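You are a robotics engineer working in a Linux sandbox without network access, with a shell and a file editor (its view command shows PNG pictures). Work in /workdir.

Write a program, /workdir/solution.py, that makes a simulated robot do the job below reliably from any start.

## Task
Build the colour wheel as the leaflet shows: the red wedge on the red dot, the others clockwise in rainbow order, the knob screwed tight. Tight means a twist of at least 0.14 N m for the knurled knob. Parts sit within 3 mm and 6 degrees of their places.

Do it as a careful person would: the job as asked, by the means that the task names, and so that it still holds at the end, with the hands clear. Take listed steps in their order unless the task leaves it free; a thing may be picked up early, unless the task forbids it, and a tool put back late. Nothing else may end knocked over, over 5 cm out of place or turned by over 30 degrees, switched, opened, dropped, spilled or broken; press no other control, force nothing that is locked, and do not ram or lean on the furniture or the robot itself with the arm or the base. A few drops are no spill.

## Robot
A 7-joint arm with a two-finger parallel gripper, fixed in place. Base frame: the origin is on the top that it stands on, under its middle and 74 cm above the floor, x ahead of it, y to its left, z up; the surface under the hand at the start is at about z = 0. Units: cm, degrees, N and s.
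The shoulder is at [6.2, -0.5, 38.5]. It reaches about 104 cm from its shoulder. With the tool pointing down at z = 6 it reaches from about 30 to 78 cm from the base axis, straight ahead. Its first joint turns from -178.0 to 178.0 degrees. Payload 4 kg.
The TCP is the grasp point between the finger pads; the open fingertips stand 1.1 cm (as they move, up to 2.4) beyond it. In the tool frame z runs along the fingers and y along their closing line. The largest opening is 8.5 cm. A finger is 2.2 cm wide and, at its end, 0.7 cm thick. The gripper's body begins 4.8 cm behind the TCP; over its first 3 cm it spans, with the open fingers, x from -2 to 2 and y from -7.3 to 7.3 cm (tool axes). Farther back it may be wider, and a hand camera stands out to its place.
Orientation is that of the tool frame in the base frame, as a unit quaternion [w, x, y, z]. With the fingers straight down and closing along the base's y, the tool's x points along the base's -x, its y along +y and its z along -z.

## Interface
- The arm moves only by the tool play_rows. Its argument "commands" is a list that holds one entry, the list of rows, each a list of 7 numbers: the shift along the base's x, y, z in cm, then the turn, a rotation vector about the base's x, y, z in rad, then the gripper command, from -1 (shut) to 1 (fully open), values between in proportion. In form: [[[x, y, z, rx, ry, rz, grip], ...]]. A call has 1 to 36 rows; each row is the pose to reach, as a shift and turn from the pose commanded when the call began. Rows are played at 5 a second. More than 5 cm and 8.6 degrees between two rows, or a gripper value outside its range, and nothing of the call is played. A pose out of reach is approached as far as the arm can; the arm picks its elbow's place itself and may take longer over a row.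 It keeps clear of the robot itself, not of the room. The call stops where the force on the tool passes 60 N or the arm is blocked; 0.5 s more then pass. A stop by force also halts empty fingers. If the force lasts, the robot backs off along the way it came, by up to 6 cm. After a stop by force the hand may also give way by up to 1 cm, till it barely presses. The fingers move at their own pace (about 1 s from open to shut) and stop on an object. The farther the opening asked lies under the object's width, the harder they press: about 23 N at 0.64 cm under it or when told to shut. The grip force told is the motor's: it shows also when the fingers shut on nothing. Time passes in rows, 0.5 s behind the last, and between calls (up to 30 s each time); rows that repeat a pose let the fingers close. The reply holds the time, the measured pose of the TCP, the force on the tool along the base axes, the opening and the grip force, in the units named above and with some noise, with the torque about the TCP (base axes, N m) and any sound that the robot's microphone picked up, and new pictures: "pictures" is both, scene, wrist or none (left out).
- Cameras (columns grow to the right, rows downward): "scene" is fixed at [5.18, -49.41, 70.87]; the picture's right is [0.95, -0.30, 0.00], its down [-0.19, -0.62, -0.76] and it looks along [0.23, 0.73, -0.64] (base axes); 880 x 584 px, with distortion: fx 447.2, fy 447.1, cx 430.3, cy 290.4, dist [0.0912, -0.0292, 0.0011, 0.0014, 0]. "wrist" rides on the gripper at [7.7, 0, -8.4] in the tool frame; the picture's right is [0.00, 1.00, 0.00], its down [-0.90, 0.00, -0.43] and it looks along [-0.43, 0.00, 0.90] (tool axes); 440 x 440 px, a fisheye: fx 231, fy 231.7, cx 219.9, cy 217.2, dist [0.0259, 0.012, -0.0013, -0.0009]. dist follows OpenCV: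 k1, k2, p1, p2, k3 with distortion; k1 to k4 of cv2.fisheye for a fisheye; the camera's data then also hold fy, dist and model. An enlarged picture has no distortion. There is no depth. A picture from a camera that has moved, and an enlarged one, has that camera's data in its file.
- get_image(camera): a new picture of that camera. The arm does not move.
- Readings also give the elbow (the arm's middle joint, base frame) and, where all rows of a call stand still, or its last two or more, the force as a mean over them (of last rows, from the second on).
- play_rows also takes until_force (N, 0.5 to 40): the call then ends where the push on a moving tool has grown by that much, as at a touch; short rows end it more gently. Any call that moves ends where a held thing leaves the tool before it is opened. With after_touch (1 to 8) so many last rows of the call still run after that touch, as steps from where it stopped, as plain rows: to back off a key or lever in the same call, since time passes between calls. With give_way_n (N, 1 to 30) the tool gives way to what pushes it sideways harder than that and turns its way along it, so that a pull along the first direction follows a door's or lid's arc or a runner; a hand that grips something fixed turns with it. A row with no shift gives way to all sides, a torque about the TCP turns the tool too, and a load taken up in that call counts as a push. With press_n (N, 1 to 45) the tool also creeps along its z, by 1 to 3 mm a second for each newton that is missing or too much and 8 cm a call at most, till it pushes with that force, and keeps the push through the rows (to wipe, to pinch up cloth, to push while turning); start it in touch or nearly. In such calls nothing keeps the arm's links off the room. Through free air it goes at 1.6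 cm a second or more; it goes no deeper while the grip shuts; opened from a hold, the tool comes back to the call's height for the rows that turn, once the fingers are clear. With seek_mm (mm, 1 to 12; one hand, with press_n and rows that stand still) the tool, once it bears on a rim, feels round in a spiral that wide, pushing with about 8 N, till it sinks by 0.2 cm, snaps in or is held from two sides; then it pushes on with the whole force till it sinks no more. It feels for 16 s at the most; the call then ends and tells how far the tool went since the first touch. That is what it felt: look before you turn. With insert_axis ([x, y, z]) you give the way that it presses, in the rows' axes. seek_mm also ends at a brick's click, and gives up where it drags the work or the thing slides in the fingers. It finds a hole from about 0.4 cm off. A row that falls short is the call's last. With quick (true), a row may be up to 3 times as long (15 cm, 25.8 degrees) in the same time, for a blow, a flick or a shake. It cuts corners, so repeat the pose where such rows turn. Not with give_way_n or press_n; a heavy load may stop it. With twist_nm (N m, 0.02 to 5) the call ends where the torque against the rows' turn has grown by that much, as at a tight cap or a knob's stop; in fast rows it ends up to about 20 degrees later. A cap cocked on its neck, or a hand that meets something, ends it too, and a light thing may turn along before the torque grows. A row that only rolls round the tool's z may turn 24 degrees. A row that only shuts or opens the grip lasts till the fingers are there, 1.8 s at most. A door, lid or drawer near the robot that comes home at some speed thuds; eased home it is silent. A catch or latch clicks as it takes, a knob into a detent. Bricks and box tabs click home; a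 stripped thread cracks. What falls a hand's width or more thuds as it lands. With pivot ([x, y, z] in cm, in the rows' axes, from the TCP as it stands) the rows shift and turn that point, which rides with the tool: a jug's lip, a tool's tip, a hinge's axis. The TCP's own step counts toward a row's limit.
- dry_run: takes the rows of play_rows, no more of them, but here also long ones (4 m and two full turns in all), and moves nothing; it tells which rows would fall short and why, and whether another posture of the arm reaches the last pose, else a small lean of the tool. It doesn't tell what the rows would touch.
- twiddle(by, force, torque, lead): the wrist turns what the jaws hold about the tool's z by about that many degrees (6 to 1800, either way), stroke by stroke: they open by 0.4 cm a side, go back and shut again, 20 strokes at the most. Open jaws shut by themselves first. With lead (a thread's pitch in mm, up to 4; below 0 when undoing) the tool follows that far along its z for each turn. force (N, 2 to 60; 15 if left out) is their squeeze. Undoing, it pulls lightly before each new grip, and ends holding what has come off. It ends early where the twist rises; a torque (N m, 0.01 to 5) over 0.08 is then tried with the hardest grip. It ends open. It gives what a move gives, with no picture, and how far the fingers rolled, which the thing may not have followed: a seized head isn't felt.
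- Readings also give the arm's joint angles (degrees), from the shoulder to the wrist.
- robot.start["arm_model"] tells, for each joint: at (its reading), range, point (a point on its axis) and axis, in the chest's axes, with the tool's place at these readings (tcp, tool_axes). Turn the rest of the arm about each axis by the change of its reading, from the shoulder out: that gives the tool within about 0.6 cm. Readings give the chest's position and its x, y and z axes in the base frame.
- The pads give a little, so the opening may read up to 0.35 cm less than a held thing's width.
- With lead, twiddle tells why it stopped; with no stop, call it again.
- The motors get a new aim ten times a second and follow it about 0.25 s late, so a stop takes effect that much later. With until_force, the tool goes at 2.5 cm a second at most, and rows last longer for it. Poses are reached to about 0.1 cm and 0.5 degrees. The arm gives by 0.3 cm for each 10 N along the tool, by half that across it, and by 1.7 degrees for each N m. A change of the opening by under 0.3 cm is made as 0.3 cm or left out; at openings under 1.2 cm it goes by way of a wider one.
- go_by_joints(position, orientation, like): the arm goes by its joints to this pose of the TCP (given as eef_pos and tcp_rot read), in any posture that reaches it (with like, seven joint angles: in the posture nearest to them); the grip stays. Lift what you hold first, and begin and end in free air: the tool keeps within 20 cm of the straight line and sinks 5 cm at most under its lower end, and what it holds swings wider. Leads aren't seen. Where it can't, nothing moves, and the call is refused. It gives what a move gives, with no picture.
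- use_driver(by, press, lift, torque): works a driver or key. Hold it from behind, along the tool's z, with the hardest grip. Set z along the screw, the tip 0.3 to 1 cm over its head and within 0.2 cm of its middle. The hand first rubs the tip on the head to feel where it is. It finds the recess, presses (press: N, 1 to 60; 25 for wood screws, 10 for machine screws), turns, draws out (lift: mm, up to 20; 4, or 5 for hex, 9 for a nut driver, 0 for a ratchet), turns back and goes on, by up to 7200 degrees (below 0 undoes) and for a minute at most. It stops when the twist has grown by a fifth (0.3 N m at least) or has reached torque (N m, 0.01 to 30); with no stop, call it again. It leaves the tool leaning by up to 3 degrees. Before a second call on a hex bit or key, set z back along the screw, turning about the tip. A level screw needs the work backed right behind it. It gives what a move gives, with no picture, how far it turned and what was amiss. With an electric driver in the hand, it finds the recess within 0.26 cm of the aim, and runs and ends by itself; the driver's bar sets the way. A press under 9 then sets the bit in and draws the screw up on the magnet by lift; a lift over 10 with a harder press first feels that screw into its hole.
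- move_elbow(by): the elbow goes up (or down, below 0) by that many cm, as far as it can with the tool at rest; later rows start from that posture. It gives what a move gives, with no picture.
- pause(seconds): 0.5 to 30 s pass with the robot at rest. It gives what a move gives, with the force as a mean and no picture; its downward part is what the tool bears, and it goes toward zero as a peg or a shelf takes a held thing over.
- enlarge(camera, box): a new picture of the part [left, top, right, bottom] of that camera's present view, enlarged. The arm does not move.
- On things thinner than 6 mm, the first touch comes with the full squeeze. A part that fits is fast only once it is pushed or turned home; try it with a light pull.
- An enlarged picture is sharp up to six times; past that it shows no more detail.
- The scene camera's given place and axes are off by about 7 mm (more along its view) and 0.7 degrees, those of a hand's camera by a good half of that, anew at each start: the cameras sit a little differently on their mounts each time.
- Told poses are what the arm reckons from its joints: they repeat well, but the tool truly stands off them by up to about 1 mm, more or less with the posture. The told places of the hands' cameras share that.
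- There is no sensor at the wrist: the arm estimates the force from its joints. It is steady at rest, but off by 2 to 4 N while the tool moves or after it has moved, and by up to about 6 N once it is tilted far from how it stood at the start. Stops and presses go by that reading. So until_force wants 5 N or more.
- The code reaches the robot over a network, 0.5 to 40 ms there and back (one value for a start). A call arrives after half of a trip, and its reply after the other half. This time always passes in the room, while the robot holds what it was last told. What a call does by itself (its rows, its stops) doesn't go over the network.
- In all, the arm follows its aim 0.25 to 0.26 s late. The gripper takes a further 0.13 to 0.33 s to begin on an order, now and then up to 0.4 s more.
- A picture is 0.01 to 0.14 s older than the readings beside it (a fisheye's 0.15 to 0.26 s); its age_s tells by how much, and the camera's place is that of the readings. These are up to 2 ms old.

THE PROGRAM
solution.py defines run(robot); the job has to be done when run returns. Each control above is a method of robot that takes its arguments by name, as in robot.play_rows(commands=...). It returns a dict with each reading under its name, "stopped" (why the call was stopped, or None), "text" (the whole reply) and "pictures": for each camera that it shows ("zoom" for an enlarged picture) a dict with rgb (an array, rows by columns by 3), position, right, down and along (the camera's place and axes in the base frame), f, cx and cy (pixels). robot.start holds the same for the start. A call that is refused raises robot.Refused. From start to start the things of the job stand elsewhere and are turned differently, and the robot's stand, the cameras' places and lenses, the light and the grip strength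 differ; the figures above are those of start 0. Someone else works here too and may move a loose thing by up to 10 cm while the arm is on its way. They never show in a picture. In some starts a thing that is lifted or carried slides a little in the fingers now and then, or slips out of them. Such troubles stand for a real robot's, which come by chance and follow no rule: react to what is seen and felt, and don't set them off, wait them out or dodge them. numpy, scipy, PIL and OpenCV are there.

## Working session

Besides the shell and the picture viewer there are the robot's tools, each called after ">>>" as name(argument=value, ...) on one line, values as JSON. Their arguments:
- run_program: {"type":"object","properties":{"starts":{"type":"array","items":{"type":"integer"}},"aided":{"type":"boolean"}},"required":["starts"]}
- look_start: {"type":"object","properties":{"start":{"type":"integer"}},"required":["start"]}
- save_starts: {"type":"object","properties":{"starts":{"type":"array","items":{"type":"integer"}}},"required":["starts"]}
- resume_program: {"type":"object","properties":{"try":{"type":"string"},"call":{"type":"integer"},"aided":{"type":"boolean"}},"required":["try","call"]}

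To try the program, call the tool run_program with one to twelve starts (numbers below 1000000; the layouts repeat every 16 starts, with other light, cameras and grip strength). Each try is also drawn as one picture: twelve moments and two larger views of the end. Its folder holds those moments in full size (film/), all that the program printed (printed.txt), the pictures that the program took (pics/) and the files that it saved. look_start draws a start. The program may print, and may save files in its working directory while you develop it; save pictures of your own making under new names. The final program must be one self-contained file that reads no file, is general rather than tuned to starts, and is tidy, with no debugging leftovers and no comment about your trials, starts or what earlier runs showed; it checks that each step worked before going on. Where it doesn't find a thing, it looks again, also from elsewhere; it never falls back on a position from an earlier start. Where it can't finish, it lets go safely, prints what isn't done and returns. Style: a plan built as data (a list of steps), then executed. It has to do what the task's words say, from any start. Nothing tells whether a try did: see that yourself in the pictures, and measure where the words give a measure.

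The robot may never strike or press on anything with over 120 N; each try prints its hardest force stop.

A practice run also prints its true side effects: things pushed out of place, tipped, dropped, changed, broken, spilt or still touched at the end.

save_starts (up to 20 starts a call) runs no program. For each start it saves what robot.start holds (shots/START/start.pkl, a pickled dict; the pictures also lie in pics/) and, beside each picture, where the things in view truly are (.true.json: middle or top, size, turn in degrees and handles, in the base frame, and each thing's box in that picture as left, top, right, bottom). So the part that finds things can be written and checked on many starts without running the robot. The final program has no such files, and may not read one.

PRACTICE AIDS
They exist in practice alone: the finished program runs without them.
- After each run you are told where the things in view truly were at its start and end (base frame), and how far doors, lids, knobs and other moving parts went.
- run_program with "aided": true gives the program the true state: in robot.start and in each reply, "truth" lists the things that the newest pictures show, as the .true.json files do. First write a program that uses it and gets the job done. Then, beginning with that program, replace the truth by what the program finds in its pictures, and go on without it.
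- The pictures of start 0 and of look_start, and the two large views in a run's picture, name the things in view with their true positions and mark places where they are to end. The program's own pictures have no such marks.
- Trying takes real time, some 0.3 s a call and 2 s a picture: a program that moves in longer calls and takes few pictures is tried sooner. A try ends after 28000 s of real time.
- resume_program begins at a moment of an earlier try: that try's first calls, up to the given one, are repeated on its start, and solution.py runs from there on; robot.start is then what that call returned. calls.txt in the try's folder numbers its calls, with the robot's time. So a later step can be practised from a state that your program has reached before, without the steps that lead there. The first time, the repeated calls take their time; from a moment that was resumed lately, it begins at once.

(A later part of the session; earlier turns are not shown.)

```bash
cd /workdir/runs; ls | tail -20; ls 026_start309 026_start309/film; ls 026_start309/pics | tail -5; cat ../dev/dbg.py | head -120
```

```text
021_start98
022_start100
022_start106
022_start203
022_start215
023_start106
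024_start106
025_start203
026_start304
026_start305
026_start306
026_start307
026_start308
026_start309
026_start310
026_start312
026_start313
026_start314
026_start316
026_start317
026_start309:
calls.txt
film
film.png
pics
printed.txt
solution.py
trace.txt
views.pkl

026_start309/film:
00_0s.png
01_30s.png
02_95s.png
03_150s.png
04_220s.png
05_311s.png
06_398s.png
07_559s.png
08_772s.png
09_952s.png
10_1121s.png
11_1292s.png
575_zoom.png
577_zoom.json
577_zoom.png
579_zoom.json
579_zoom.png


# ---- development only
import pickle, time, sys, traceback
np.set_printoptions(precision=2,suppress=True,linewidth=250)
LOG=[]; TAG=['']; TRUTH={}; _T=open('trace.txt','w'); _S={'t':0,'depth':0,'job':None}
def say(*a): print(f"{_S['t']:6.0f}",' '*_S['depth'],*a,file=_T,flush=True)
def _key(n): return n.split()[0] if 'wedge' in n else n.split()[-1]
class _Spy:
    def __init__(s,r): s._r=r; s.start=r.start; s.Refused=r.Refused; s.n=0
    def __getattr__(s,k):
        f=getattr(s._r,k)
        def g(**a):
            s.n+=1; r=f(**a); _S['t']=r.get('t',_S['t'])
            for t in r.get('truth') or []:
                if 'board' not in t['name']: TRUTH[_key(t['name'])]=t
            opts={x:y for x,y in a.items() if x not in('commands','position','orientation','like','box','camera')}
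            if r.get('stopped') or r.get('sound') or (k=='twiddle' and s.n%8<2) or 'seek_mm' in a:
                say(f'#{s.n}',k,opts,'->',(r.get('stopped') or '')[:150],'| p',np.array(r['eef_pos']),'F',r['wrist_force'],'w',r['grip_width'],'q',np.round(r['joint angles']),r.get('sound') or '',{x:r[x] for x in('fingers rolled',) if x in r})
            if k=='dry_run' and 'every row' not in r['text']: say('dry',r['text'][:300])
            if 'seek_mm' in a and not _S.get('seek'): _S['seek']=1; say(r['text'][:600])
            if k=='enlarge' and not _S.get('enl'): _S['enl']=1; say(list(r.keys()))
            return r
        return g
def _err(name,f):
    t=TRUTH.get(name)
    if t is None or f is None: return ''
    c=placed(f,[0,0,{'stand':4.65,'wheel':1.3}.get(name,0)])
    dy=(bearing(f[:3,0])-90-t['yaw']+180)%360-180 if name in COLOURS or name=='wheel' else 0
    return f"err{c-t['centre']} T{t['tilt']} dy{dy:.1f}"
def _fr(f): return f"{f[:3,3]} t{angle(f[:3,2],Z):.1f} y{bearing(f[:3,0]):.1f}"
_fh=Eyes.from_hand
def _from_hand(self,picture):
    v=_fh(self,picture); b=_S['job'].bench; v.no=len(LOG)
    LOG.append(dict(tag=TAG[0],tool=v.tool,mounting=self.mounting.copy(),width=v.width,t=_S['t'],kind='wrist' if picture.get('model')=='fisheye' else 'zoom',truth=dict(TRUTH),
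        parts=b and dict(b.parts),fitted=b and list(b.fitted),frame=b and b.frame,props=b and dict(b.props),pic={k:x for k,x in picture.items() if k!='rgb'},jpg=cv2.imencode('.png',v.rgb)[1])); return v
Eyes.from_hand=_from_hand
def _wrap(owner,name,before=None,after=None):
    f=owner[name] if isinstance(owner,dict) else getattr(owner,name)
    def g(*a,**k):
        old=TAG[0]
        if before: TAG[0]=name; say(f'{name} #{_S["spy"].n}',before(*a,**k)); _S['depth']+=1
        c=time.process_time()
        try: r=f(*a,**k)
        except Trouble as e:
            if before: say('!!',e)
            raise
        finally:
            TAG[0]=old
            if before: _S['depth']-=1
        if after and (x:=after(r,*a,**k)): say(f'={name}',x,f'({time.process_time()-c:.0f}s)' if time.process_time()-c>3 else '')
        return r
    owner.__setitem__(name,g) if isinstance(owner,dict) else setattr(owner,name,g)
_N={id(s):n for n,s in SHAPES.items()}; G=globals()
_wrap(G,'identify',None,lambda r,n,v,*a:f"{n} v{[x.no for x in v]} m{r[1]:.2f} {_fr(r[0])} {_err(n,r[0])}")
_wrap(G,'locate_prop',None,lambda r,n,*a:f"{n} m{r[1]:.2f}")
_wrap(G,'find_bench',None,lambda r,*a:f"{r[1]:.2f} {_fr(r[0])}")
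_wrap(G,'search',None,lambda r,s,f,sh,st,v,*a,**k:TAG[0] in('track','regard_held','seen_in_seat') and f"v{[x.no for x in v]} m{r.match:.2f} d{r.frame[:3,3]-f[0][:3,3]} r{np.degrees(turn_between(f[0],r.frame))}")
_wrap(G,'refine',None,lambda r,s,f,v,*a,**k:(f"m{r.match:.2f} {r.remount[:3]} {np.degrees(r.remount[3:])}" if 'remount' in k else 'axes' in k and f"steady m{r.match:.2f} d{(r.frame[:3,3]-f[:3,3])@k['axes'][:3,:3]} r{np.degrees(turn_between(f,r.frame))@k['axes'][:3,:3]}"))
_wrap(G,'choose_grasp',None,lambda r,b,n,g,*a:f"{n} goals{len(g)} z{g[0][2,3]:.1f} "+('none' if not r else f"c{r[0].cost:.1f}+{r[1].cost:.1f} w{r[0].width} o{r[0].opening:.1f} pitch{angle(r[0].hold[:3,2],-Z):.0f} roll{angle(r[0].hold[:3,2],r[0].tool[:3,2]):.0f} tilt{angle(r[1].tool[:3,2],-Z):.0f} q{np.round(r[1].joints)}"))
_wrap(Scout,'track',lambda s,n,*a:n,lambda r,s,n,*a:_fr(s.bench.parts[n])+' '+_err(n,s.bench.parts[n]))
_wrap(Scout,'seen_in_seat',lambda s,n,*a,**k:n,lambda r,s,n,*a,**k:f"{r} {_err(n,s.bench.seat(n))}")
_wrap(Scout,'examine',lambda s,n,p:f'{n} {p}')
_wrap(Scout,'overlook',lambda s,p:p)
_wrap(Hand,'regard_held',lambda s:'',lambda r,s:_fr(s.bench.parts[s.name])+' '+_err(s.name,s.bench.parts[s.name]))
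_wrap(Hand,'pick',lambda s,n,*a:n,lambda r,s,*a:f'w{s.arm.width}')
_wrap(Hand,'sink',lambda s,*a,**k:'',lambda r,s,t,*a,**k:f'{r} short{s.arm.tool[:3,3]-t[:3,3]}')
_wrap(Hand,'set_down',lambda s:s.name)
_wrap(Hand,'shove',lambda s,n,w,sh:f'{n} {_fr(w.tool)} {sh}')
_wrap(Job,'recover',lambda s:'')
_wrap(Arm,'travel',None,lambda r,s,t,j,*a:(np.abs(s.joints-j).max()>12 or distance(s.tool,t)>.15) and f'off {distance(s.tool,t):.2f} {np.round(s.joints)} want {np.round(j)}')
_ji=Job.__init__
def _init(s,r): _S['job']=s; _ji(s,r)
Job.__init__=_init
def _step(st):
    def a(job,*x): say('STEP',st.goal,f'#{_S["spy"].n}'); return st.action(job,*x)
    return st._replace(action=a)
PLAN=[_step(s) for s in PLAN]
_run=run
def run(robot):
    _S['spy']=_Spy(robot); c=time.time()
    try: _run(_S['spy'])
    except Exception: say(traceback.format_exc()); print(traceback.format_exc()[-700:])
    finally: pickle.dump(LOG,open('views.pkl','wb')); say('real',round(time.time()-c),'cpu',round(time.process_time()))
```

View /workdir/runs/026_start309/film.png

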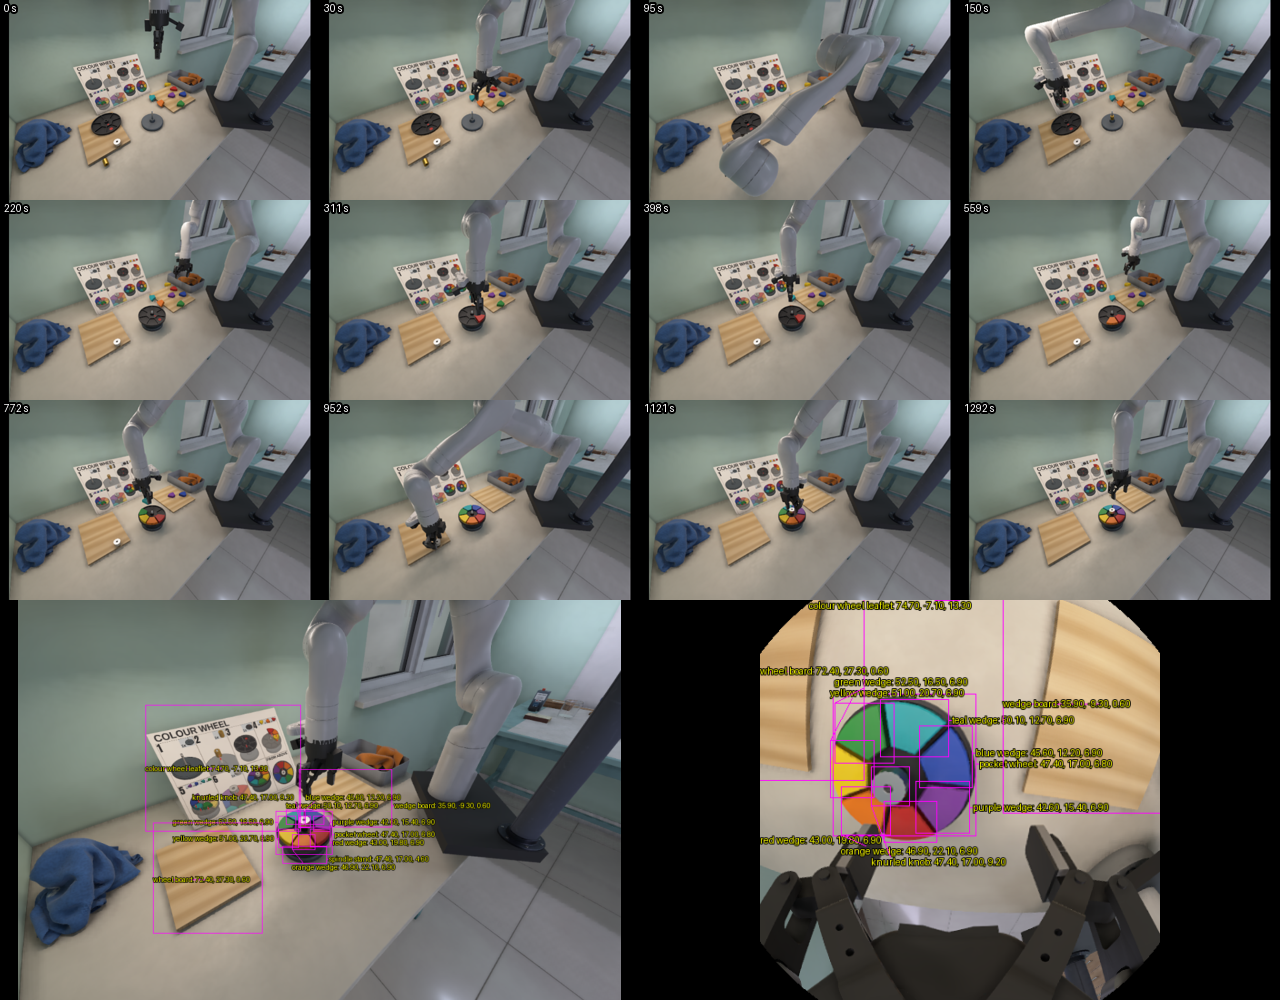

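View /workdir/runs/026_start309/pics/579_zoom.png

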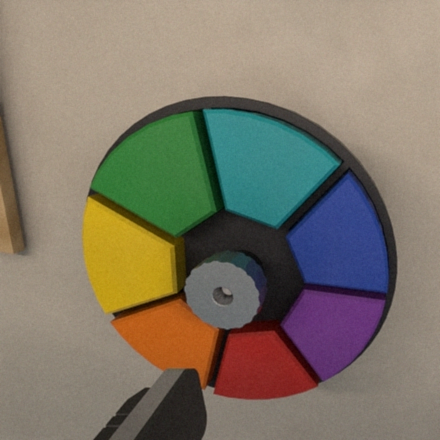

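```bash
cd /workdir/dev; cat p4_fit.py p2_view.py; cat data.py
```

```text
# ---------------------------------------------------------------- fitting shapes to pictures

def lathe(*profile, count=48):
    return [ring(radius, z, count) for radius, z in profile]


def loft_edges(outlines):
    """The edges of a surface through the outlines, which run clockwise round a hollow: for each its
    two ends and the normals of the faces on its right and its left, and whether it is sharp."""
    corners = np.array(outlines)
    ahead = np.roll(corners, -1, axis=1)
    faces = unit(np.cross(ahead[:-1] - corners[:-1], corners[1:] - corners[:-1]))
    cap = np.broadcast_to(Z, corners[:1].shape)
    is_solid = len(faces) and np.cross(corners[0], ahead[0])[:, 2].sum() > 0
    below, above = np.concatenate([-cap if is_solid else cap, faces]), np.concatenate([faces, cap])
    sharp = (below * above).sum(-1) < 0.94
    sharp[[0, -1]] = True
    behind = np.roll(faces, 1, axis=1)
    level = corners, ahead, below, above, sharp[..., None]
    upright = corners[:-1], corners[1:], faces, behind, ((behind * faces).sum(-1) < 0.8)[..., None]
    return np.vstack([np.concatenate(kind, -1).reshape(-1, 13) for kind in (level, upright)])


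class Shape:
    """Points along the edges that a thing can show in a picture."""

    def __init__(self, solids, spacing, *surfaces, roughness=0.035):
        self.roughness = roughness
        self.solids = Obstacles([(np.eye(4), points) for points in solids])
        edges = np.vstack([loft_edges(outlines) for outlines in surfaces])
        counts = np.ceil(np.linalg.norm(edges[:, 3:6] - edges[:, :3], axis=1) / spacing).astype(int)
        shares = np.concatenate([(np.arange(count) + 0.5) / count for count in counts])[:, None]
        edges = np.repeat(edges, counts, axis=0)
        self.points = edges[:, :3] * (1 - shares) + edges[:, 3:6] * shares
        self.tangents = unit(edges[:, 3:6] - edges[:, :3])
        self.faces = edges[:, 6:12].reshape(-1, 2, 3)
        self.sharp = edges[:, 12] > 0
        self.convex = (np.cross(self.faces[:, 1], self.faces[:, 0]) * self.tangents).sum(1) > 0

    def visible(self, frame, view, screens=None, most=600):
        """The edge points that the view shows, their pixels and the edges' normals in the picture."""
        eye = placed(inverse(frame), view.eye)
        facing = (self.faces * (eye - self.points)[:, None]).sum(2) > 0
        index = np.flatnonzero(np.where(facing.all(1), self.sharp, facing.any(1) & self.convex))
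        index = index[::len(index) // most + 1]
        index = index[~self.solids.hide(self.points[index], eye, -0.07)]
        if screens is not None:
            index = index[~screens.hide(placed(frame, self.points[index]), view.eye, 0.08)]
        points = self.points[index]
        pixels = view.pixels(placed(frame, points))
        along = unit(view.pixels(placed(frame, points + 0.01 * self.tangents[index])) - pixels)
        inside = view.inside(pixels, 4)
        return points[inside], pixels[inside], along[inside, ::-1] * [1, -1]


@lru_cache(maxsize=None)
def wheel_shape(colours):
    """The wheel with these wedges in their pockets."""
    empty = [sector(2.92, 7.38, 0.145, z)[::-1] for z in (POCKET_FLOOR, WHEEL_TOP)]
    filled = [sector(3.0, 7.3, 0.23, z) for z in (WHEEL_TOP, POCKET_FLOOR + 1.9)]
    wedges = [placed(SEATS[name].pose, WEDGE) for name in colours]
    return Shape([drum(7.8, 0, POCKET_FLOOR), SOLIDS["wheel"][1], *wedges],
                 0.35, lathe((7.8, 0), (7.8, WHEEL_TOP), count=150),
                 lathe((1.05, WHEEL_TOP), (1.05, HUB_TOP), (0.435, HUB_TOP), count=24),
                 [ring(0.5, WHEEL_TOP, 16, 2.03)],
                 *[placed(about(Z, -SECTOR * pocket), filled if name in colours else empty)
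                   for pocket, name in enumerate(COLOURS)], roughness=0.16 if colours else 0.035)


WEDGE_SHAPE = Shape([WEDGE], 0.2, WEDGE.reshape(4, -1, 3))
COLLAR = Shape(SOLIDS["knob"], 0.06, lathe((0.9, -1), (0.9, -0.5), count=32))
SHAPES = {
    "stand": Shape(SOLIDS["stand"], 0.3,
                   lathe((6.48, 0), (6.48, 1.2), (6.08, 1.6), count=120),
                   lathe((1.7, 1.6), (1.2, CONE_TOP), count=24),
                   lathe((0.4, CONE_TOP), (0.4, SPINDLE_TOP), count=24)),
    "bush": Shape(SOLIDS["bush"], 0.15, lathe((0.54, -1.25), (1, -1.25), (1, 1.25), (0.54, 1.25))),
    "wheel": wheel_shape(()),
    "knob": Shape(SOLIDS["knob"], 0.15,
                  lathe((0.5, -1), (0.9, -1), (0.9, -0.5), count=32),
                  lathe((1.58, -0.5), (1.58, 1), (0.48, 1)), roughness=0.1),
    **{colour: WEDGE_SHAPE for colour in COLOURS},
    **{name: Shape(outlines[:1], 0.7, outlines, roughness=0.12) for name, (_, outlines) in PROPS.items()},
}


def looks(name, bench):
    """The part's shape as it is by now, and the other solids, which may hide it."""
    wedges = tuple(colour for colour in COLOURS if name == "wheel" and colour in bench.fitted)
    return wheel_shape(wedges) if wedges else SHAPES[name], bench.solids([name, *wedges])


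def hand_solids(tool, width):
    """The fingers and the gripper's body, as far as they can hide things from the hand's camera."""
    half, tip = width / 2, fingertip(width)
    finger = [block((-1.15, 1.15), (half - 0.05, half + 0.8), (tip - 3.9, tip)),
              block((-1.4, 1.4), (half + 0.3, half + 1.5), (tip - 5, tip - 1)),
              np.vstack([block((-2, 2), (half - 0.1, half + 3.2), (tip - 4.2,)), block((-2, 2), (0.7, 7.3), (-6.5,))])]
    body = np.vstack([block((-2, 2), (-4, 4), (-4.8,)), block((-3.8, 3.8), (-4, 4), (-12, -7.5))])
    solids = finger + [points * [1, -1, 1] for points in finger] + [body]
    return [(tool, points) for points in solids]


def find_edges(view, pixels, normals, reach):
    """Along each normal, the offset of the clearest edge within reach, and how clear it is (0 to 1)."""
    offsets = np.arange(-reach - 5, reach + 5.1, 0.5)
    line = pixels[:, None] + offsets[:, None] * normals[:, None]
    along = normals[:, None, ::-1] * [1, -1]
    colours = sum(sample(view.smooth, line + aside * along) for aside in (-2, 0, 2)) / 3
    slope = np.linalg.norm(colours[:, 2:] - colours[:, :-2], axis=2)
    offsets = offsets[1:-1]
    peaks = (slope >= np.roll(slope, 1, 1)) & (slope >= np.roll(slope, -1, 1)) & (np.abs(offsets) <= reach)
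    clear = np.maximum(slope - np.percentile(slope, 25, axis=1, keepdims=True) - 0.5, 0) * peaks
    clear /= clear + 0.03 * (colours.mean((1, 2))[:, None] + 40)
    best = np.clip((clear * np.exp(-0.3 * (offsets / reach) ** 2)).argmax(1), 1, len(offsets) - 2)
    rows = np.arange(len(best))
    before, top, after = slope[rows, best - 1], slope[rows, best], slope[rows, best + 1]
    between = np.clip((before - after) / np.minimum(before - 2 * top + after, -1e-9), -1, 1) / 4
    return offsets[best] + between, clear[rows, best]


Fit = namedtuple("Fit", "frame match remount")
POSTURE_ERROR = 0.05


def refine(shape, frame, views, spread, others=(), axes=None, reaches=(0.3, 0.15, 0.08, 0, 0), remount=(1e-4,) * 6):
    """Moves the shape onto the edges in the views. The match is the share of its edges that are found.

    spread is how far the pose may be off, in cm and degrees, along and about the given axes, and remount
    the same for the camera on the hand. Each of several views may also be off by the arm's own error.
    """
    pivot = pose(None if axes is None else axes[:3, :3], frame[:3, 3])
    local = inverse(pivot) @ frame
    sigma = np.reshape([spread, remount], (4, 3)) * [[1], [np.pi / 180], [1], [np.pi / 180]]
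    sigma = np.r_[sigma.ravel(), np.full(3 * len(views), POSTURE_ERROR if len(views) > 1 else 1e-4)]
    screens = [Obstacles([*hand_solids(view.tool, view.width), *others]) for view in views]
    picks = [np.eye(12, len(sigma)) for _ in views]
    for number, pick in enumerate(picks):
        pick[6:9, 12 + 3 * number:15 + 3 * number] = np.eye(3)
    state, match = np.zeros(len(sigma)), 0.0

    def across(view, points, normals, steps):
        pixels = view.pixels(placed(nudged(pivot, steps) @ local, points), nudged(view.camera, steps[6:]))
        return (pixels * normals).sum(1)

    for reach in reaches:
        rows = []
        for view, screen, pick in zip(views, screens, picks):
            steps = pick @ state
            points, pixels, normals = shape.visible(nudged(pivot, steps) @ local, view.corrected(steps[6:]), screen)
            if len(points):
                within = max(2.0, max(shape.roughness, reach) * view.scale(frame[:3, 3]))
                offsets, clear = find_edges(view, pixels, normals, within)
                slopes = np.array([across(view, points, normals, steps + step) for step in np.eye(12) * 1e-5])
                slopes = (slopes - (pixels * normals).sum(1)).T * 1e5 @ pick
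                rows.append(np.c_[slopes, offsets, clear, np.full(len(clear), within / 4)])
        if sum(map(len, rows)) < 20:
            return Fit(frame, 0.0, np.zeros(6))
        rows = np.vstack(rows)
        slopes, (offsets, clear, slack) = rows[:, :-3], rows[:, -3:].T
        change = np.zeros(len(state))
        for _ in range(6):
            weights = clear ** 2 / (slack ** 2 + (slopes @ change - offsets) ** 2) / 4
            change = np.linalg.solve(slopes.T * weights @ slopes + np.diag(sigma ** -2),
                                     slopes.T @ (weights * offsets) - state / sigma ** 2)
        state += change
        match = float(np.mean(clear / (1 + ((slopes @ change - offsets) / slack / 1.5) ** 4)))
    return Fit(nudged(pivot, state) @ local, match, state[6:12])


def better(expected, other):
    """The expected fit, unless the other one matches clearly better."""
    return other if other.match > expected.match + 0.04 else expected


def edge_maps(view, tolerance):
    """For eight edge directions, how clear an edge runs within tolerance px of each place; and their scale."""
    scale = min(1.0, 2 / tolerance)
    small = cv2.resize(view.smooth, None, fx=scale, fy=scale, interpolation=cv2.INTER_AREA)
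    right, down = cv2.Sobel(small, -1, 1, 0) / 8, cv2.Sobel(small, -1, 0, 1) / 8
    light = cv2.blur(small.mean(2), (9, 9)) + 40
    maps = []
    for cos, sin, _ in ring(1, 0, 16)[:8]:
        slope = np.linalg.norm(cos * right + sin * down, axis=2)
        slope = slope - 1.2 * np.linalg.norm(cos * down - sin * right, axis=2) - 0.5 * cv2.blur(slope, (7, 7))
        clear = np.maximum(slope, 0) / (np.maximum(slope, 0) + 0.025 * light)
        maps.append(cv2.GaussianBlur(cv2.dilate(clear.astype(np.float32), np.ones((3, 3))), (0, 0), 1))
    return np.array(maps), scale


def search(shape, frames, shifts, step, views, spread, others=(), axes=None, keep=5):
    """Tries each pose with each shift, refines the likeliest ones and gives the best with its match."""
    middle = np.mean(frames, axis=0)[:3, 3]
    scores = np.zeros((len(frames), len(shifts)))
    for view in views:
        maps, scale = edge_maps(view, step * view.scale(middle) / 2)
        moves = np.rint((view.pixels(middle + shifts) - view.pixels(middle)) * scale).astype(int)
        pad = int(min(np.abs(moves).max(), 300)) + 1
        maps = np.pad(maps, ((0, 0), (pad, pad), (pad, pad)))
        moves = np.clip(moves, -pad, pad) @ [1, maps.shape[2]]
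        fingers = Obstacles(hand_solids(view.tool, view.width))
        for row, frame in zip(scores, frames):
            _, pixels, normals = shape.visible(frame, view, fingers, most=140)
            spots = ((pixels + 0.5) * scale).astype(int) + pad
            ways = np.rint(np.arctan2(normals[:, 1], normals[:, 0]) * 8 / np.pi).astype(int) % 8
            index = np.ravel_multi_index((ways, spots[:, 1], spots[:, 0]), maps.shape)
            row += maps.ravel()[index + moves[:, None]].sum(1) / (len(index) + 10)
    rows = sorted({0, *np.argsort(-scores.max(1))[:keep]})
    guesses = [shifted(frames[row], shifts[scores[row].argmax()]) for row in rows]
    fits = [refine(shape, guess, views, spread, others, axes, (step * 0.6, step * 0.3, 0.06, 0)) for guess in guesses]
    best = max(fits, key=lambda fit: fit.match)
    hops = np.diag(np.repeat([0.25, 0.3 / np.abs(shape.points).max()], 3))[np.array(spread) >= np.repeat([0.25, 5], 3)]
    for _ in range(3):
        pivot = pose(None if axes is None else axes[:3, :3], best.frame[:3, 3])
        guesses = [nudged(pivot, hop) @ inverse(pivot) @ best.frame for hop in (*hops, *-hops)]
        fits = [refine(shape, guess, views, spread, others, axes, (0.1, 0, 0)) for guess in guesses]
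        hopped = max(fits, key=lambda fit: fit.match)
        if hopped.match < best.match + 0.015:
            break
        best = hopped
    return best


# ---------------------------------------------------------------- pictures

def camera_pose(picture):
    axes = np.array([picture["right"], picture["down"], picture["along"]], float).T
    return pose(Rotation.from_matrix(axes).as_matrix(), picture["position"])


class View:
    """A picture with its camera's pose, and the hand's pose and opening when it was taken."""

    def __init__(self, picture, camera, tool=None, width=WIDEST):
        self.picture, self.camera, self.tool, self.width = picture, camera, tool, width
        self.rgb = np.asarray(picture["rgb"])
        self.smooth = cv2.GaussianBlur(self.rgb.astype(np.float32), (0, 0), 0.9)
        self.focal = np.array([picture["f"], picture.get("fy", picture["f"])], float)
        self.middle = np.array([picture["cx"], picture["cy"]], float)
        self.eye = camera[:3, 3]

    def pixels(self, points, camera=None):
        camera = self.camera if camera is None else camera
        local = (np.asarray(points) - camera[:3, 3]) @ camera[:3, :3]
        flat = local[..., :2] / np.maximum(local[..., 2:], 1e-3)
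        model = self.picture.get("model")
        if model in ("fisheye", "radial"):
            k = self.picture["dist"]
            off = np.linalg.norm(flat, axis=-1, keepdims=True) + 1e-9
            if model == "fisheye":
                bent = np.arctan(off)
                flat = flat / off * bent * np.polyval([*k[3::-1], 1], bent ** 2)
            else:
                flat = flat * np.polyval([k[1], k[0], 1], np.minimum(off, 1.7) ** 2)
        return flat * self.focal + self.middle

    def scale(self, point):
        """Pixels per cm at this point."""
        return float(self.focal[0] / max(1.0, (point - self.eye) @ self.camera[:3, 2]))

    def corrected(self, step):
        view = copy(self)
        view.camera = nudged(self.camera, step)
        view.eye = view.camera[:3, 3]
        return view

    def inside(self, pixels, margin=2):
        size = np.array(self.rgb.shape[1::-1])
        return np.all((pixels >= margin) & (pixels <= size - 1 - margin), axis=-1)


def sample(image, pixels):
    pixels = pixels.astype(np.float32)
    return cv2.remap(image, pixels[..., 0], pixels[..., 1], cv2.INTER_LINEAR,
                     borderMode=cv2.BORDER_REPLICATE)


class Eyes:
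    """Takes pictures. The hand camera's pose comes from the tool's pose and its mounting."""

    def __init__(self, arm):
        self.arm = arm
        picture = arm.robot.get_image(camera="wrist")["pictures"]["wrist"]
        self.lens = View(picture, camera_pose(picture))
        self.mounting = inverse(arm.tool) @ self.lens.camera

    def from_hand(self, picture):
        return View(picture, self.arm.tool @ self.mounting, self.arm.tool, self.arm.width)

    def wide(self):
        return self.from_hand(self.arm.robot.get_image(camera="wrist")["pictures"]["wrist"])

    def scene(self):
        picture = self.arm.robot.get_image(camera="scene")["pictures"]["scene"]
        return View(picture, camera_pose(picture))

    def close_up(self, points):
        """An enlarged picture from the hand that takes in these points."""
        size = self.lens.rgb.shape[0]
        pixels = np.clip(self.lens.pixels(points, self.arm.tool @ self.mounting), 0, size)
        half = float(np.clip(np.ptp(pixels, axis=0).max() / 2, size / 12, size / 2))
        middle = np.clip((pixels.min(0) + pixels.max(0)) / 2, half, size - half)
        box = np.clip(np.r_[middle - half, middle + half], 0, size).tolist()
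        return self.from_hand(self.arm.robot.enlarge(camera="wrist", box=box)["pictures"]["zoom"])
import sys,glob,json,pickle,importlib.util,types,time
import numpy as np,cv2
src=''.join(open(f).read() for f in sorted(glob.glob('/workdir/dev/p[0-9]_*.py')))
open('/workdir/dev/_all.py','w').write(src); sys.path.insert(0,'/workdir/dev')
from _all import *
from room import ROOM,truth,load
np.set_printoptions(precision=2,suppress=True,linewidth=200)
RUN={s:(f'009_start{s}' if s in(1,2,5,13) else f'015_start{s}') for s in range(16)}
def views(run,tags=None,kind='zoom'):
    L=pickle.load(open(f'/workdir/runs/{run}/views.pkl','rb')); F=sorted(f for f in glob.glob(f'/workdir/runs/{run}/pics/*.png') if ('zoom' in f or 'wrist' in f) and '/000_' not in f); out=[]
    for l,f in zip(L,F):
        if l['kind']==kind and (tags is None or any(l['tag'].startswith(t) for t in tags.split(','))):
            p=json.load(open(f.replace('.png','.json'))); p['rgb']=cv2.imread(f)[:,:,::-1].copy()
            v=View(p,l['tool']@l['mounting'],l['tool'],l['width']); v.tag=l['tag']; v.mounting=l['mounting']; v.file=f; v.log=l; out.append(v)
    return out
def key(n): return n.split()[0] if 'wedge' in n else n.split()[-1]
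def parts(s):
    P={}
    for n,t in truth(s).items():
        k=key(n)
        if k in SOLIDS and 'board' not in n:
            c=np.array(t['centre']); c[2]+={'stand':-4.62,'wheel':-1.3}.get(k,0); P[k]=at(*c)@about(Z,t['yaw']+90),t['tilt']
    return P
def bench_frame(s): x,y,a=ROOM[s%16]; return at(x,y)@about(Z,a)
def sheet(ims,cols,size=300,out='/workdir/pics/m.png'):
    I=[cv2.resize(i,(size,size*i.shape[0]//i.shape[1]),interpolation=cv2.INTER_AREA) for i in ims]
    I=[np.dstack([i]*3) if i.ndim==2 else i for i in I]
    while len(I)%cols: I.append(I[0]*0)
    cv2.imwrite(out,np.vstack([np.hstack(I[i:i+cols]) for i in range(0,len(I),cols)])[:,:,::-1])
def draw(v,items,k=2):
    o=cv2.resize(v.rgb,None,fx=k,fy=k,interpolation=cv2.INTER_CUBIC)
    for shape,f in items:
        for q in shape.visible(f,v,Obstacles(hand_solids(v.tool,v.width)))[1]: cv2.circle(o,(int(k*(q[0]+.5)),int(k*(q[1]+.5))),1,(0,255,0),-1)
    return o
REM=(.25,.25,.35,.45,.45,.45)
```

```bash
cd /workdir/dev; cat p5_spot.py
```

```text
# ---------------------------------------------------------------- spotting things

# Hue, its half width (degrees) and the least saturation, in the plane of logarithmic colour ratios.
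TINTS = {"red": (34, 15, 0.4), "orange": (61, 11, 0.55), "yellow": (85, 10, 0.6), "green": (150, 28, 0.22),
         "teal": (207, 23, 0.25), "blue": (257, 24, 0.28), "purple": (320, 30, 0.17),
         "bush": (79, 14, 0.52), "wood": (70, 16, 0.25)}
CELL = 0.2


def hues(colours):
    red, green, blue = np.moveaxis(np.log(colours + 8), -1, 0)
    across, up = (red - green) / np.sqrt(2), (red + green - 2 * blue) / np.sqrt(6)
    return np.degrees(np.arctan2(up, across)), np.hypot(across, up)


def tinted(colours, name):
    """How well each colour fits the thing, from 0 to 1."""
    hue, saturation = hues(colours)
    middle, width, least = TINTS[name]
    off = np.abs((hue - middle + 180) % 360 - 180)
    return np.clip((width - off) / 4 + 0.5, 0, 1) * np.clip((saturation - least) / 0.06 + 0.5, 0, 1)


def from_above(view, middle, half, z, cell=CELL):
    """The view laid onto a level square: its points, their colours, and which of them it shows."""
    steps = np.arange(-half, half + cell / 2, cell)
    points = np.dstack([*np.meshgrid(middle[0] + steps, middle[1] + steps), np.full((len(steps),) * 2, z)])
    pixels = view.pixels(points)
    shown = view.inside(pixels) & ((points - view.eye) @ view.camera[:3, 2] > 1)
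    return points, sample(view.smooth, np.clip(pixels, -1, 2000)), shown


def band_mean(values, shown, inner, outer):
    """The mean of the shown values between two distances (cm) from each place."""
    size = int(outer / CELL) + 1
    off = np.hypot(*np.mgrid[-size:size + 1, -size:size + 1]) * CELL
    kernel = ((off >= inner) & (off <= outer)).astype(np.float32)
    total, count = (cv2.filter2D(image.astype(np.float32), -1, kernel, borderType=cv2.BORDER_CONSTANT)
                    for image in (values * shown, shown))
    return total / np.maximum(count, 0.6 * kernel.sum())


def presence(name, colours, shown):
    """How much each place of a view from above looks like the part; about 0.2 and more is worth a look."""
    if name in COLOURS:
        tint = tinted(colours, name)
        return band_mean(tint, shown, 0, 2.0) - band_mean(tint, shown, 4.5, 5.5)
    if name == "bush":
        tint = tinted(colours, name)
        return band_mean(tint, shown, 0, 1.1) - 2 * band_mean(tint, shown, 2.2, 2.8)
    light = colours.mean(2) + 20
    if name == "knob":
        ground = cv2.medianBlur(colours.astype(np.uint8), 41).astype(np.float32)
        odd = np.linalg.norm(colours - ground, axis=2) / (ground.mean(2) + 20)
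        odd = np.minimum(3 * odd, 1) * (hues(colours)[1] < TINTS["wood"][2]) * (light > 0.55 * ground.mean(2) + 20)
        return band_mean(odd, shown, 0, 1.6) - band_mean(odd, shown, 3, 4)
    radius = SOLIDS[name][0][:, 0].max()
    dark = (light < 0.78 * np.percentile(light[shown], 70)) & (hues(colours)[1] < 0.2)
    if name == "wheel":
        dark = np.max([dark, *(tinted(colours, colour) for colour in COLOURS)], axis=0)
    return band_mean(dark, shown, radius - 2, radius - 0.4) - band_mean(dark, shown, radius + 0.5, radius + 1.5)


def spot(name, views, middle, bench, half=24):
    """The places about the middle, and at its height, where the part may be; the likeliest first."""
    found = []
    for view in views:
        points, colours, shown = from_above(view, middle, half, middle[2])
        screens = Obstacles(hand_solids(view.tool, view.width) + bench.fixtures())
        coarse = screens.hide(points[::6, ::6].reshape(-1, 3), view.eye, 0.3).reshape(points[::6, ::6].shape[:2])
        shown &= cv2.resize(coarse.astype(np.uint8), shown.shape, interpolation=cv2.INTER_NEAREST) == 0
        if not shown.any():
            continue
        likeness = presence(name, colours, shown)
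        peaks = (likeness == cv2.dilate(likeness, np.ones((21, 21)))) & (likeness > 0.12)
        for patch in range(1, (patches := cv2.connectedComponents(peaks.astype(np.uint8)))[0]):
            here = patches[1] == patch
            found.append((likeness[here].max(), points[here].mean(0)))
    places = []
    while found:
        first = max(found, key=lambda peak: peak[0])[1]
        near = [peak for peak in found if np.linalg.norm(peak[1] - first) < 2.5]
        found = [peak for peak in found if np.linalg.norm(peak[1] - first) >= 2.5]
        places.append((sum(peak[0] for peak in near), np.mean([peak[1] for peak in near], axis=0)))
    places.sort(key=lambda place: -place[0])
    return [place for _, place in places if not bench.taken(place, name)]


def find_bench(views):
    """The bench frame from the two boards in wide views, and how well they were seen (0 to 1)."""
    cell, half, size = 1.0, 130, 66
    wood, vivid, seen = np.zeros((3, 2 * half + 1, 2 * half + 1), np.float32)
    for view in views:
        _, colours, shown = from_above(view, (0, 0), half, BOARD_TOP, cell)
        shown &= colours.max(2) > 45
        wood += shown * tinted(colours, "wood") * (hues(colours)[1] < 0.55)
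        vivid += shown * np.max([tinted(colours, name) for name in COLOURS], axis=0)
        seen += shown
    wood, vivid, bare = (image / np.maximum(seen, 1) for image in (wood, vivid, np.maximum(seen - wood - vivid, 0)))
    offsets = np.dstack([*np.meshgrid(*[np.arange(-size, size + 1) * cell] * 2), np.zeros((2 * size + 1,) * 2)])
    places = np.dstack(np.meshgrid(*[np.arange(-half, half + 1) * cell] * 2))
    boards = [placed(PROPS[name][0], PROPS[name][1][0])[:, :2] for name in BOARDS]
    best = None
    for yaw in range(0, 360, 3):
        local = placed(about(Z, -yaw), offsets)[..., :2]
        first, second = ((np.abs(local - board.mean(0)) - np.ptp(board, axis=0) / 2).max(2) for board in boards)
        outside = np.minimum(first, second)
        kernels = (outside < 0) - 1.0 * ((outside > 0) & (outside < 4)), 1.0 * (first < 0), -0.25 * (outside < 0)
        score = sum(cv2.filter2D(image, -1, kernel.astype(np.float32), borderType=cv2.BORDER_CONSTANT)
                    for image, kernel in zip((wood, vivid, bare), kernels)) / (outside < 0).sum()
        score *= places @ about(Z, yaw)[:2, 1] > -10
        if best is None or score.max() > best[1]:
            best = at(*places.reshape(-1, 2)[score.argmax()]) @ about(Z, yaw), float(score.max())
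    return best


def grid(xs, ys, zs, step):
    return block(*[np.linspace(low, high, int(round((high - low) / step)) + 1) for low, high in (xs, ys, zs)])


def leans(tilts, count):
    return [about(axis, tilt) for tilt in tilts for axis in (ring(1, 0, count) if tilt % 180 else [X])]


# The ways that a part may lie, with the heights of its origin: first the usual ones, then those after a fall.
WEDGE_SIDES = about(Y, 90), about(Y, -90), about(X, 90) @ about(Z, SECTOR / 2)
WEDGE_LIES = (([lean @ yaw for lean in leans((0, 22), 8) for yaw in yaws(12)], (1, 2.8)),
              ([lean @ yaw for lean in leans((45, 68), 12) for yaw in yaws(15)]
               + [yaw @ side for yaw in yaws(12) for side in WEDGE_SIDES], (2, 4)))
LIES = {
    "stand": (([np.eye(4)], (0, 0)),),
    "bush": ((leans((0, 22, 45, 68, 90), 20), (1, 3)),),
    "wheel": ((yaws(SECTOR / 17)[:17], (0, BOARD_TOP)),
              ([lean @ yaw for lean in leans((8, 18, 30, 42), 12) for yaw in yaws(SECTOR / 6)[:6]], (1, 6))),
    "knob": ((leans((0, 18, 36, 54, 72, 90, 180), 20), (1, 3)), (leans((108, 126, 144, 162), 20), (1, 3))),
    **{colour: WEDGE_LIES for colour in COLOURS},
}
ANY_WAY = (0.5, 0.5, 0.5, 15, 15, 15)


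def steely(colours, view):
    """Whether each colour is as bright and grey as the knob."""
    return (hues(colours)[1] < 0.22) & (colours.mean(-1) > 0.62 * np.percentile(view.smooth.mean(2), 70))


def tint_share(name, points, views, others=()):
    """The share of these points that the views show in the thing's colour."""
    shares = []
    for view in views:
        hidden = Obstacles([*hand_solids(view.tool, view.width), *others]).hide(points, view.eye, 0.1)
        pixels = view.pixels(points[~hidden])
        pixels = pixels[view.inside(pixels)]
        if len(pixels):
            colours = sample(view.smooth, pixels[None])[0]
            shares.extend(steely(colours, view) if name == "knob" else tinted(colours, name))
    return float(np.mean(shares)) if shares else 0.0


def to_red_dots(wheel, views):
    """The wheel's frame turned by whole pockets until its x points to the red dots."""
    dots = np.vstack([ring(0.3, WHEEL_TOP, 8, 2.03), ring(0.5, POCKET_FLOOR, 8, 5.2)])
    turned = [wheel @ about(Z, SECTOR * pocket) for pocket in range(len(COLOURS))]
    return max(turned, key=lambda frame: tint_share("red", placed(frame, dots[:8]), views)
               + 0.5 * tint_share("red", placed(frame, dots[8:]), views))


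def to_collar(knob, views, others):
    """The knob's frame, turned end over end if the views show its collar on the other side of its head."""

    def shown(frame):
        return refine(COLLAR, frame, views, (0.05, 0.05, 0.05, 1, 1, 1), others, reaches=(0.06, 0)).match

    flipped = knob @ at(z=0.5) @ about(X, 180)
    return flipped if shown(flipped) > max(0.22, shown(knob)) else knob


def in_colour(name, frame, views, others=()):
    """Whether the part's colour shows where the pose puts it; the dark parts always pass."""
    if name in DARK:
        return True
    return tint_share(name, placed(frame, 0.7 * SOLIDS[name][0]), views, others) > (0.55 if name == "knob" else 0.35)


def identify(name, views, place, bench, attitudes, heights):
    """The pose of the part near the place and between two heights, and how well it matches the views."""
    shape, others = looks(name, bench)[0], bench.solids(bench.group(name))
    layers = int((heights[1] - heights[0]) / (0.9 if name == "wheel" else 2.1)) + 1
    half = (heights[1] - heights[0]) / layers / 2
    frames = [at(*place[:2], heights[0] + (2 * layer + 1) * half) @ attitude
              for layer in range(layers) for attitude in attitudes]
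    shifts = grid((-1.5, 1.5), (-1.5, 1.5), (-half, half), 0.3)
    spread = (0.5, 0.5, 0.03, 0.1, 0.1, 0.1) if name == "stand" else ANY_WAY
    frame, match, _ = search(shape, frames, shifts, 0.4, views, spread, others)
    if name == "wheel":
        frame, match, _ = refine(shape, to_red_dots(frame, views), views, ANY_WAY, others, reaches=(0.1, 0))
    if name == "knob":
        frame = to_collar(frame, views, others)
    if name in TINTS and frame[2, 2] < 0:
        frame = frame @ about(X, 180)
    has_room = name == "wheel" or not bench.taken(frame[:3, 3], name)
    above_top = placed(frame, SOLIDS[name][0])[:, 2].min() > -0.7
    return frame, match * (has_room and above_top and in_colour(name, frame, views, others))


def locate_prop(name, views, frame):
    """The best fit of a board or the tub within a few cm and degrees of the frame."""
    shifts = grid((-2.5, 2.5), (-2.5, 2.5), (0, 0), 0.5)
    fits = [search(SHAPES[name], [frame @ at(x, y) @ about(Z, yaw) for yaw in np.arange(-6, 6.1, 1.5)], shifts, 0.7,
                   views, (0.5, 0.5, 0.03, 0.1, 0.1, 3), keep=3) for x, y in product((-2, 2), repeat=2)]
    return max(fits, key=lambda fit: fit.match)


def grounded(name, frame):
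    """The pose put right onto the bench top or a board, if it all but rests there."""
    level = with_axis(frame, Z) if angle(frame[:3, 2], Z) < 4 else frame
    height = placed(level, np.vstack(SOLIDS[name]))[:, 2].min()
    drop = min((height, height - BOARD_TOP), key=abs)
    return shifted(level, -drop * Z) if abs(drop) < 0.25 else frame


def between_fingers(name, view, frame):
    """The fit of a held part, which may have slid along the pads or turned between them since it was at the frame."""
    shape, tool = SHAPES[name], view.tool
    steady = refine(shape, frame, [view], (0.15, 0.1, 0.04, 1.5, 1.5, 1.5), axes=tool, reaches=(0.15, 0.08, 0, 0))
    pads = tool @ at(z=fingertip(view.width) - 0.5)
    slides = grid((-1.2, 1.2), (0, 0), (-1.2, 1.2), 0.4)
    shifts = grid((-0.2, 0.2), (0, 0), (-0.2, 0.2), 0.1) @ tool[:3, :3].T
    fits = [search(shape, [pads @ at(*slide) @ about(Y, turn) @ inverse(pads) @ frame for slide in slides], shifts,
                   0.12 + extent(name) / 40, [view], (0.3, 0.1, 0.3, 3, 8, 3), axes=tool, keep=2)
            for turn in range(-48, 49, 6)]
    return better(steady, max(fits, key=lambda fit: fit.match))
```

```bash
cd /workdir/dev; grep -n "seen_in_seat\|=search\|STEP" ../runs/026_start304/trace.txt | tail -62 | cut -c1-170; cat ../runs/026_start304/printed.txt | head -30
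```

```text
539:   795  =seen_in_seat True err[0.04 0.03 0.13] T0 dy0.0 
540:   795  STEP screw the knob tight #382
542:   801   =search v[82] m0.72 d[-0.15 -0.01 -0.01] r[-0.11  0.12  0.06] 
554:  1102    =search v[83, 84] m0.66 d[ 0. -0. -0.] r[0.   0.01 0.02] 
556:  1102  seen_in_seat #449 knob
557:  1102   =search v[83, 84] m0.65 d[ 0.    0.01 -0.48] r[-0.19  0.31 -0.08] 
558:  1102  =seen_in_seat True err[-0.07 -0.01  0.74] T0 dy0.0 
559:  1102  STEP check the wedges again #449
563:  1109    =search v[85, 86] m0.67 d[-0.  0.  0.] r[-0.04 -0.02  0.01] 
565:  1109  seen_in_seat #453 red
566:  1109   =search v[85, 86] m0.56 d[-0.01 -0.01  0.33] r[-2.44  0.9  -0.52] 
567:  1109  =seen_in_seat False err[-0.03 -0.12  0.11] T0 dy1.3 
568:  1109  seen_in_seat #453 orange
569:  1109   =search v[85, 86] m0.57 d[0.04 0.05 0.23] r[ 0.33 -0.08  0.08] 
570:  1109  =seen_in_seat True err[-0.09 -0.12  0.1 ] T0 dy-0.1 
571:  1109  seen_in_seat #453 yellow
572:  1109   =search v[85, 86] m0.59 d[ 0.15 -0.06  0.29] r[-0.06 -0.78  0.2 ] 
573:  1109  =seen_in_seat False err[-0.13 -0.06  0.08] T0 dy0.5 
574:  1109  seen_in_seat #453 green
575:  1109   =search v[85, 86] m0.61 d[ 0.07 -0.09  0.27] r[-0.72 -0.24  0.42] 
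576:  1109  =seen_in_seat True err[-0.14 -0.06  0.08] T0 dy0.0 
577:  1109  seen_in_seat #453 teal
578:  1109   =search v[85, 86] m0.54 d[ 0.04 -0.12  0.31] r[-0.85  0.38  1.22] 
579:  1109  =seen_in_seat True err[-0.1  -0.04  0.09] T0 dy-1.4 
580:  1109  seen_in_seat #453 blue
581:  1109   =search v[85, 86] m0.53 d[-0.02 -0.03  0.18] r[-0.15  0.84  0.99] 
582:  1109  =seen_in_seat True err[-0.09  0.    0.1 ] T0 dy0.2 
583:  1109  seen_in_seat #453 purple
584:  1109   =search v[85, 86] m0.54 d[-0.03 -0.05  0.52] r[-0.09 -0.41 -0.42] 
585:  1109  =seen_in_seat True err[-0.1  -0.1   0.11] T0 dy0.7 
589:  1120    =search v[87, 88] m0.65 d[ 0.  0. -0.] r[ 0.06 -0.02 -0.  ] 
591:  1120  seen_in_seat #457 red
592:  1120   =search v[87, 88] m0.66 d[-0.01  0.06  0.18] r[ 0.01  0.05 -1.21] 
593:  1120  =seen_in_seat True err[ 0.03 -0.06  0.12] T0 dy1.2 
597:  1127    =search v[89, 90] m0.67 d[-0.  0.  0.] r[-0.04  0.    0.01] 
599:  1127  seen_in_seat #461 yellow
600:  1127   =search v[89, 90] m0.60 d[ 0.15 -0.07  0.27] r[ 0.04 -0.76  0.23] 
601:  1127  =seen_in_seat False err[-0.09 -0.04  0.13] T0 dy0.4 
611:  1150    =search v[95] m0.61 d[-0.14  0.45 -0.04] r[ 2.36  0.22 -0.07] 
615:  1167  STEP check the wedges again #481
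619:  1175    =search v[96, 97] m0.63 d[-0. -0.  0.] r[0.02 0.   0.01] 
621:  1175  seen_in_seat #486 red
622:  1175   =search v[96, 97] m0.64 d[0.   0.07 0.19] r[ 0.22 -0.08  0.21] 
623:  1175  =seen_in_seat True err[-0.04 -0.1   0.12] T0 dy-0.2 
624:  1175  seen_in_seat #486 orange
625:  1175   =search v[96, 97] m0.61 d[0.02 0.13 0.28] r[ 0.35  0.73 -0.55] 
626:  1175  =seen_in_seat True err[-0.07 -0.16  0.09] T0 dy0.4 
627:  1175  seen_in_seat #486 yellow
628:  1175   =search v[96, 97] m0.60 d[0.12 0.03 0.23] r[-0.28 -0.14 -0.79] 
629:  1175  =seen_in_seat True err[-0.17 -0.03  0.09] T0 dy0.9 
630:  1175  seen_in_seat #486 green
631:  1175   =search v[96, 97] m0.62 d[0.11 0.08 0.19] r[-0.27 -0.31 -0.27] 
632:  1175  =seen_in_seat True err[-0.12 -0.18  0.12] T0 dy0.5 
633:  1175  seen_in_seat #486 teal
634:  1175   =search v[96, 97] m0.60 d[ 0.04 -0.03  0.2 ] r[-0.34 -0.45 -0.49] 
635:  1175  =seen_in_seat True err[-0.06 -0.06  0.16] T0 dy0.1 
636:  1175  seen_in_seat #486 blue
637:  1175   =search v[96, 97] m0.62 d[-0.   -0.03  0.13] r[-0.26  0.5  -0.35] 
638:  1175  =seen_in_seat True err[-0.13  0.01  0.18] T0 dy0.7 
639:  1175  seen_in_seat #486 purple
640:  1175   =search v[96, 97] m0.57 d[-0.01  0.05  0.19] r[-0.12 -0.03  0.06] 
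641:  1175  =seen_in_seat True err[-0.1  -0.09  0.16] T0 dy0.2 
Could not check the wedges again yet: the fingers closed badly at the yellow
The colour wheel is built and its knob is tight.
```

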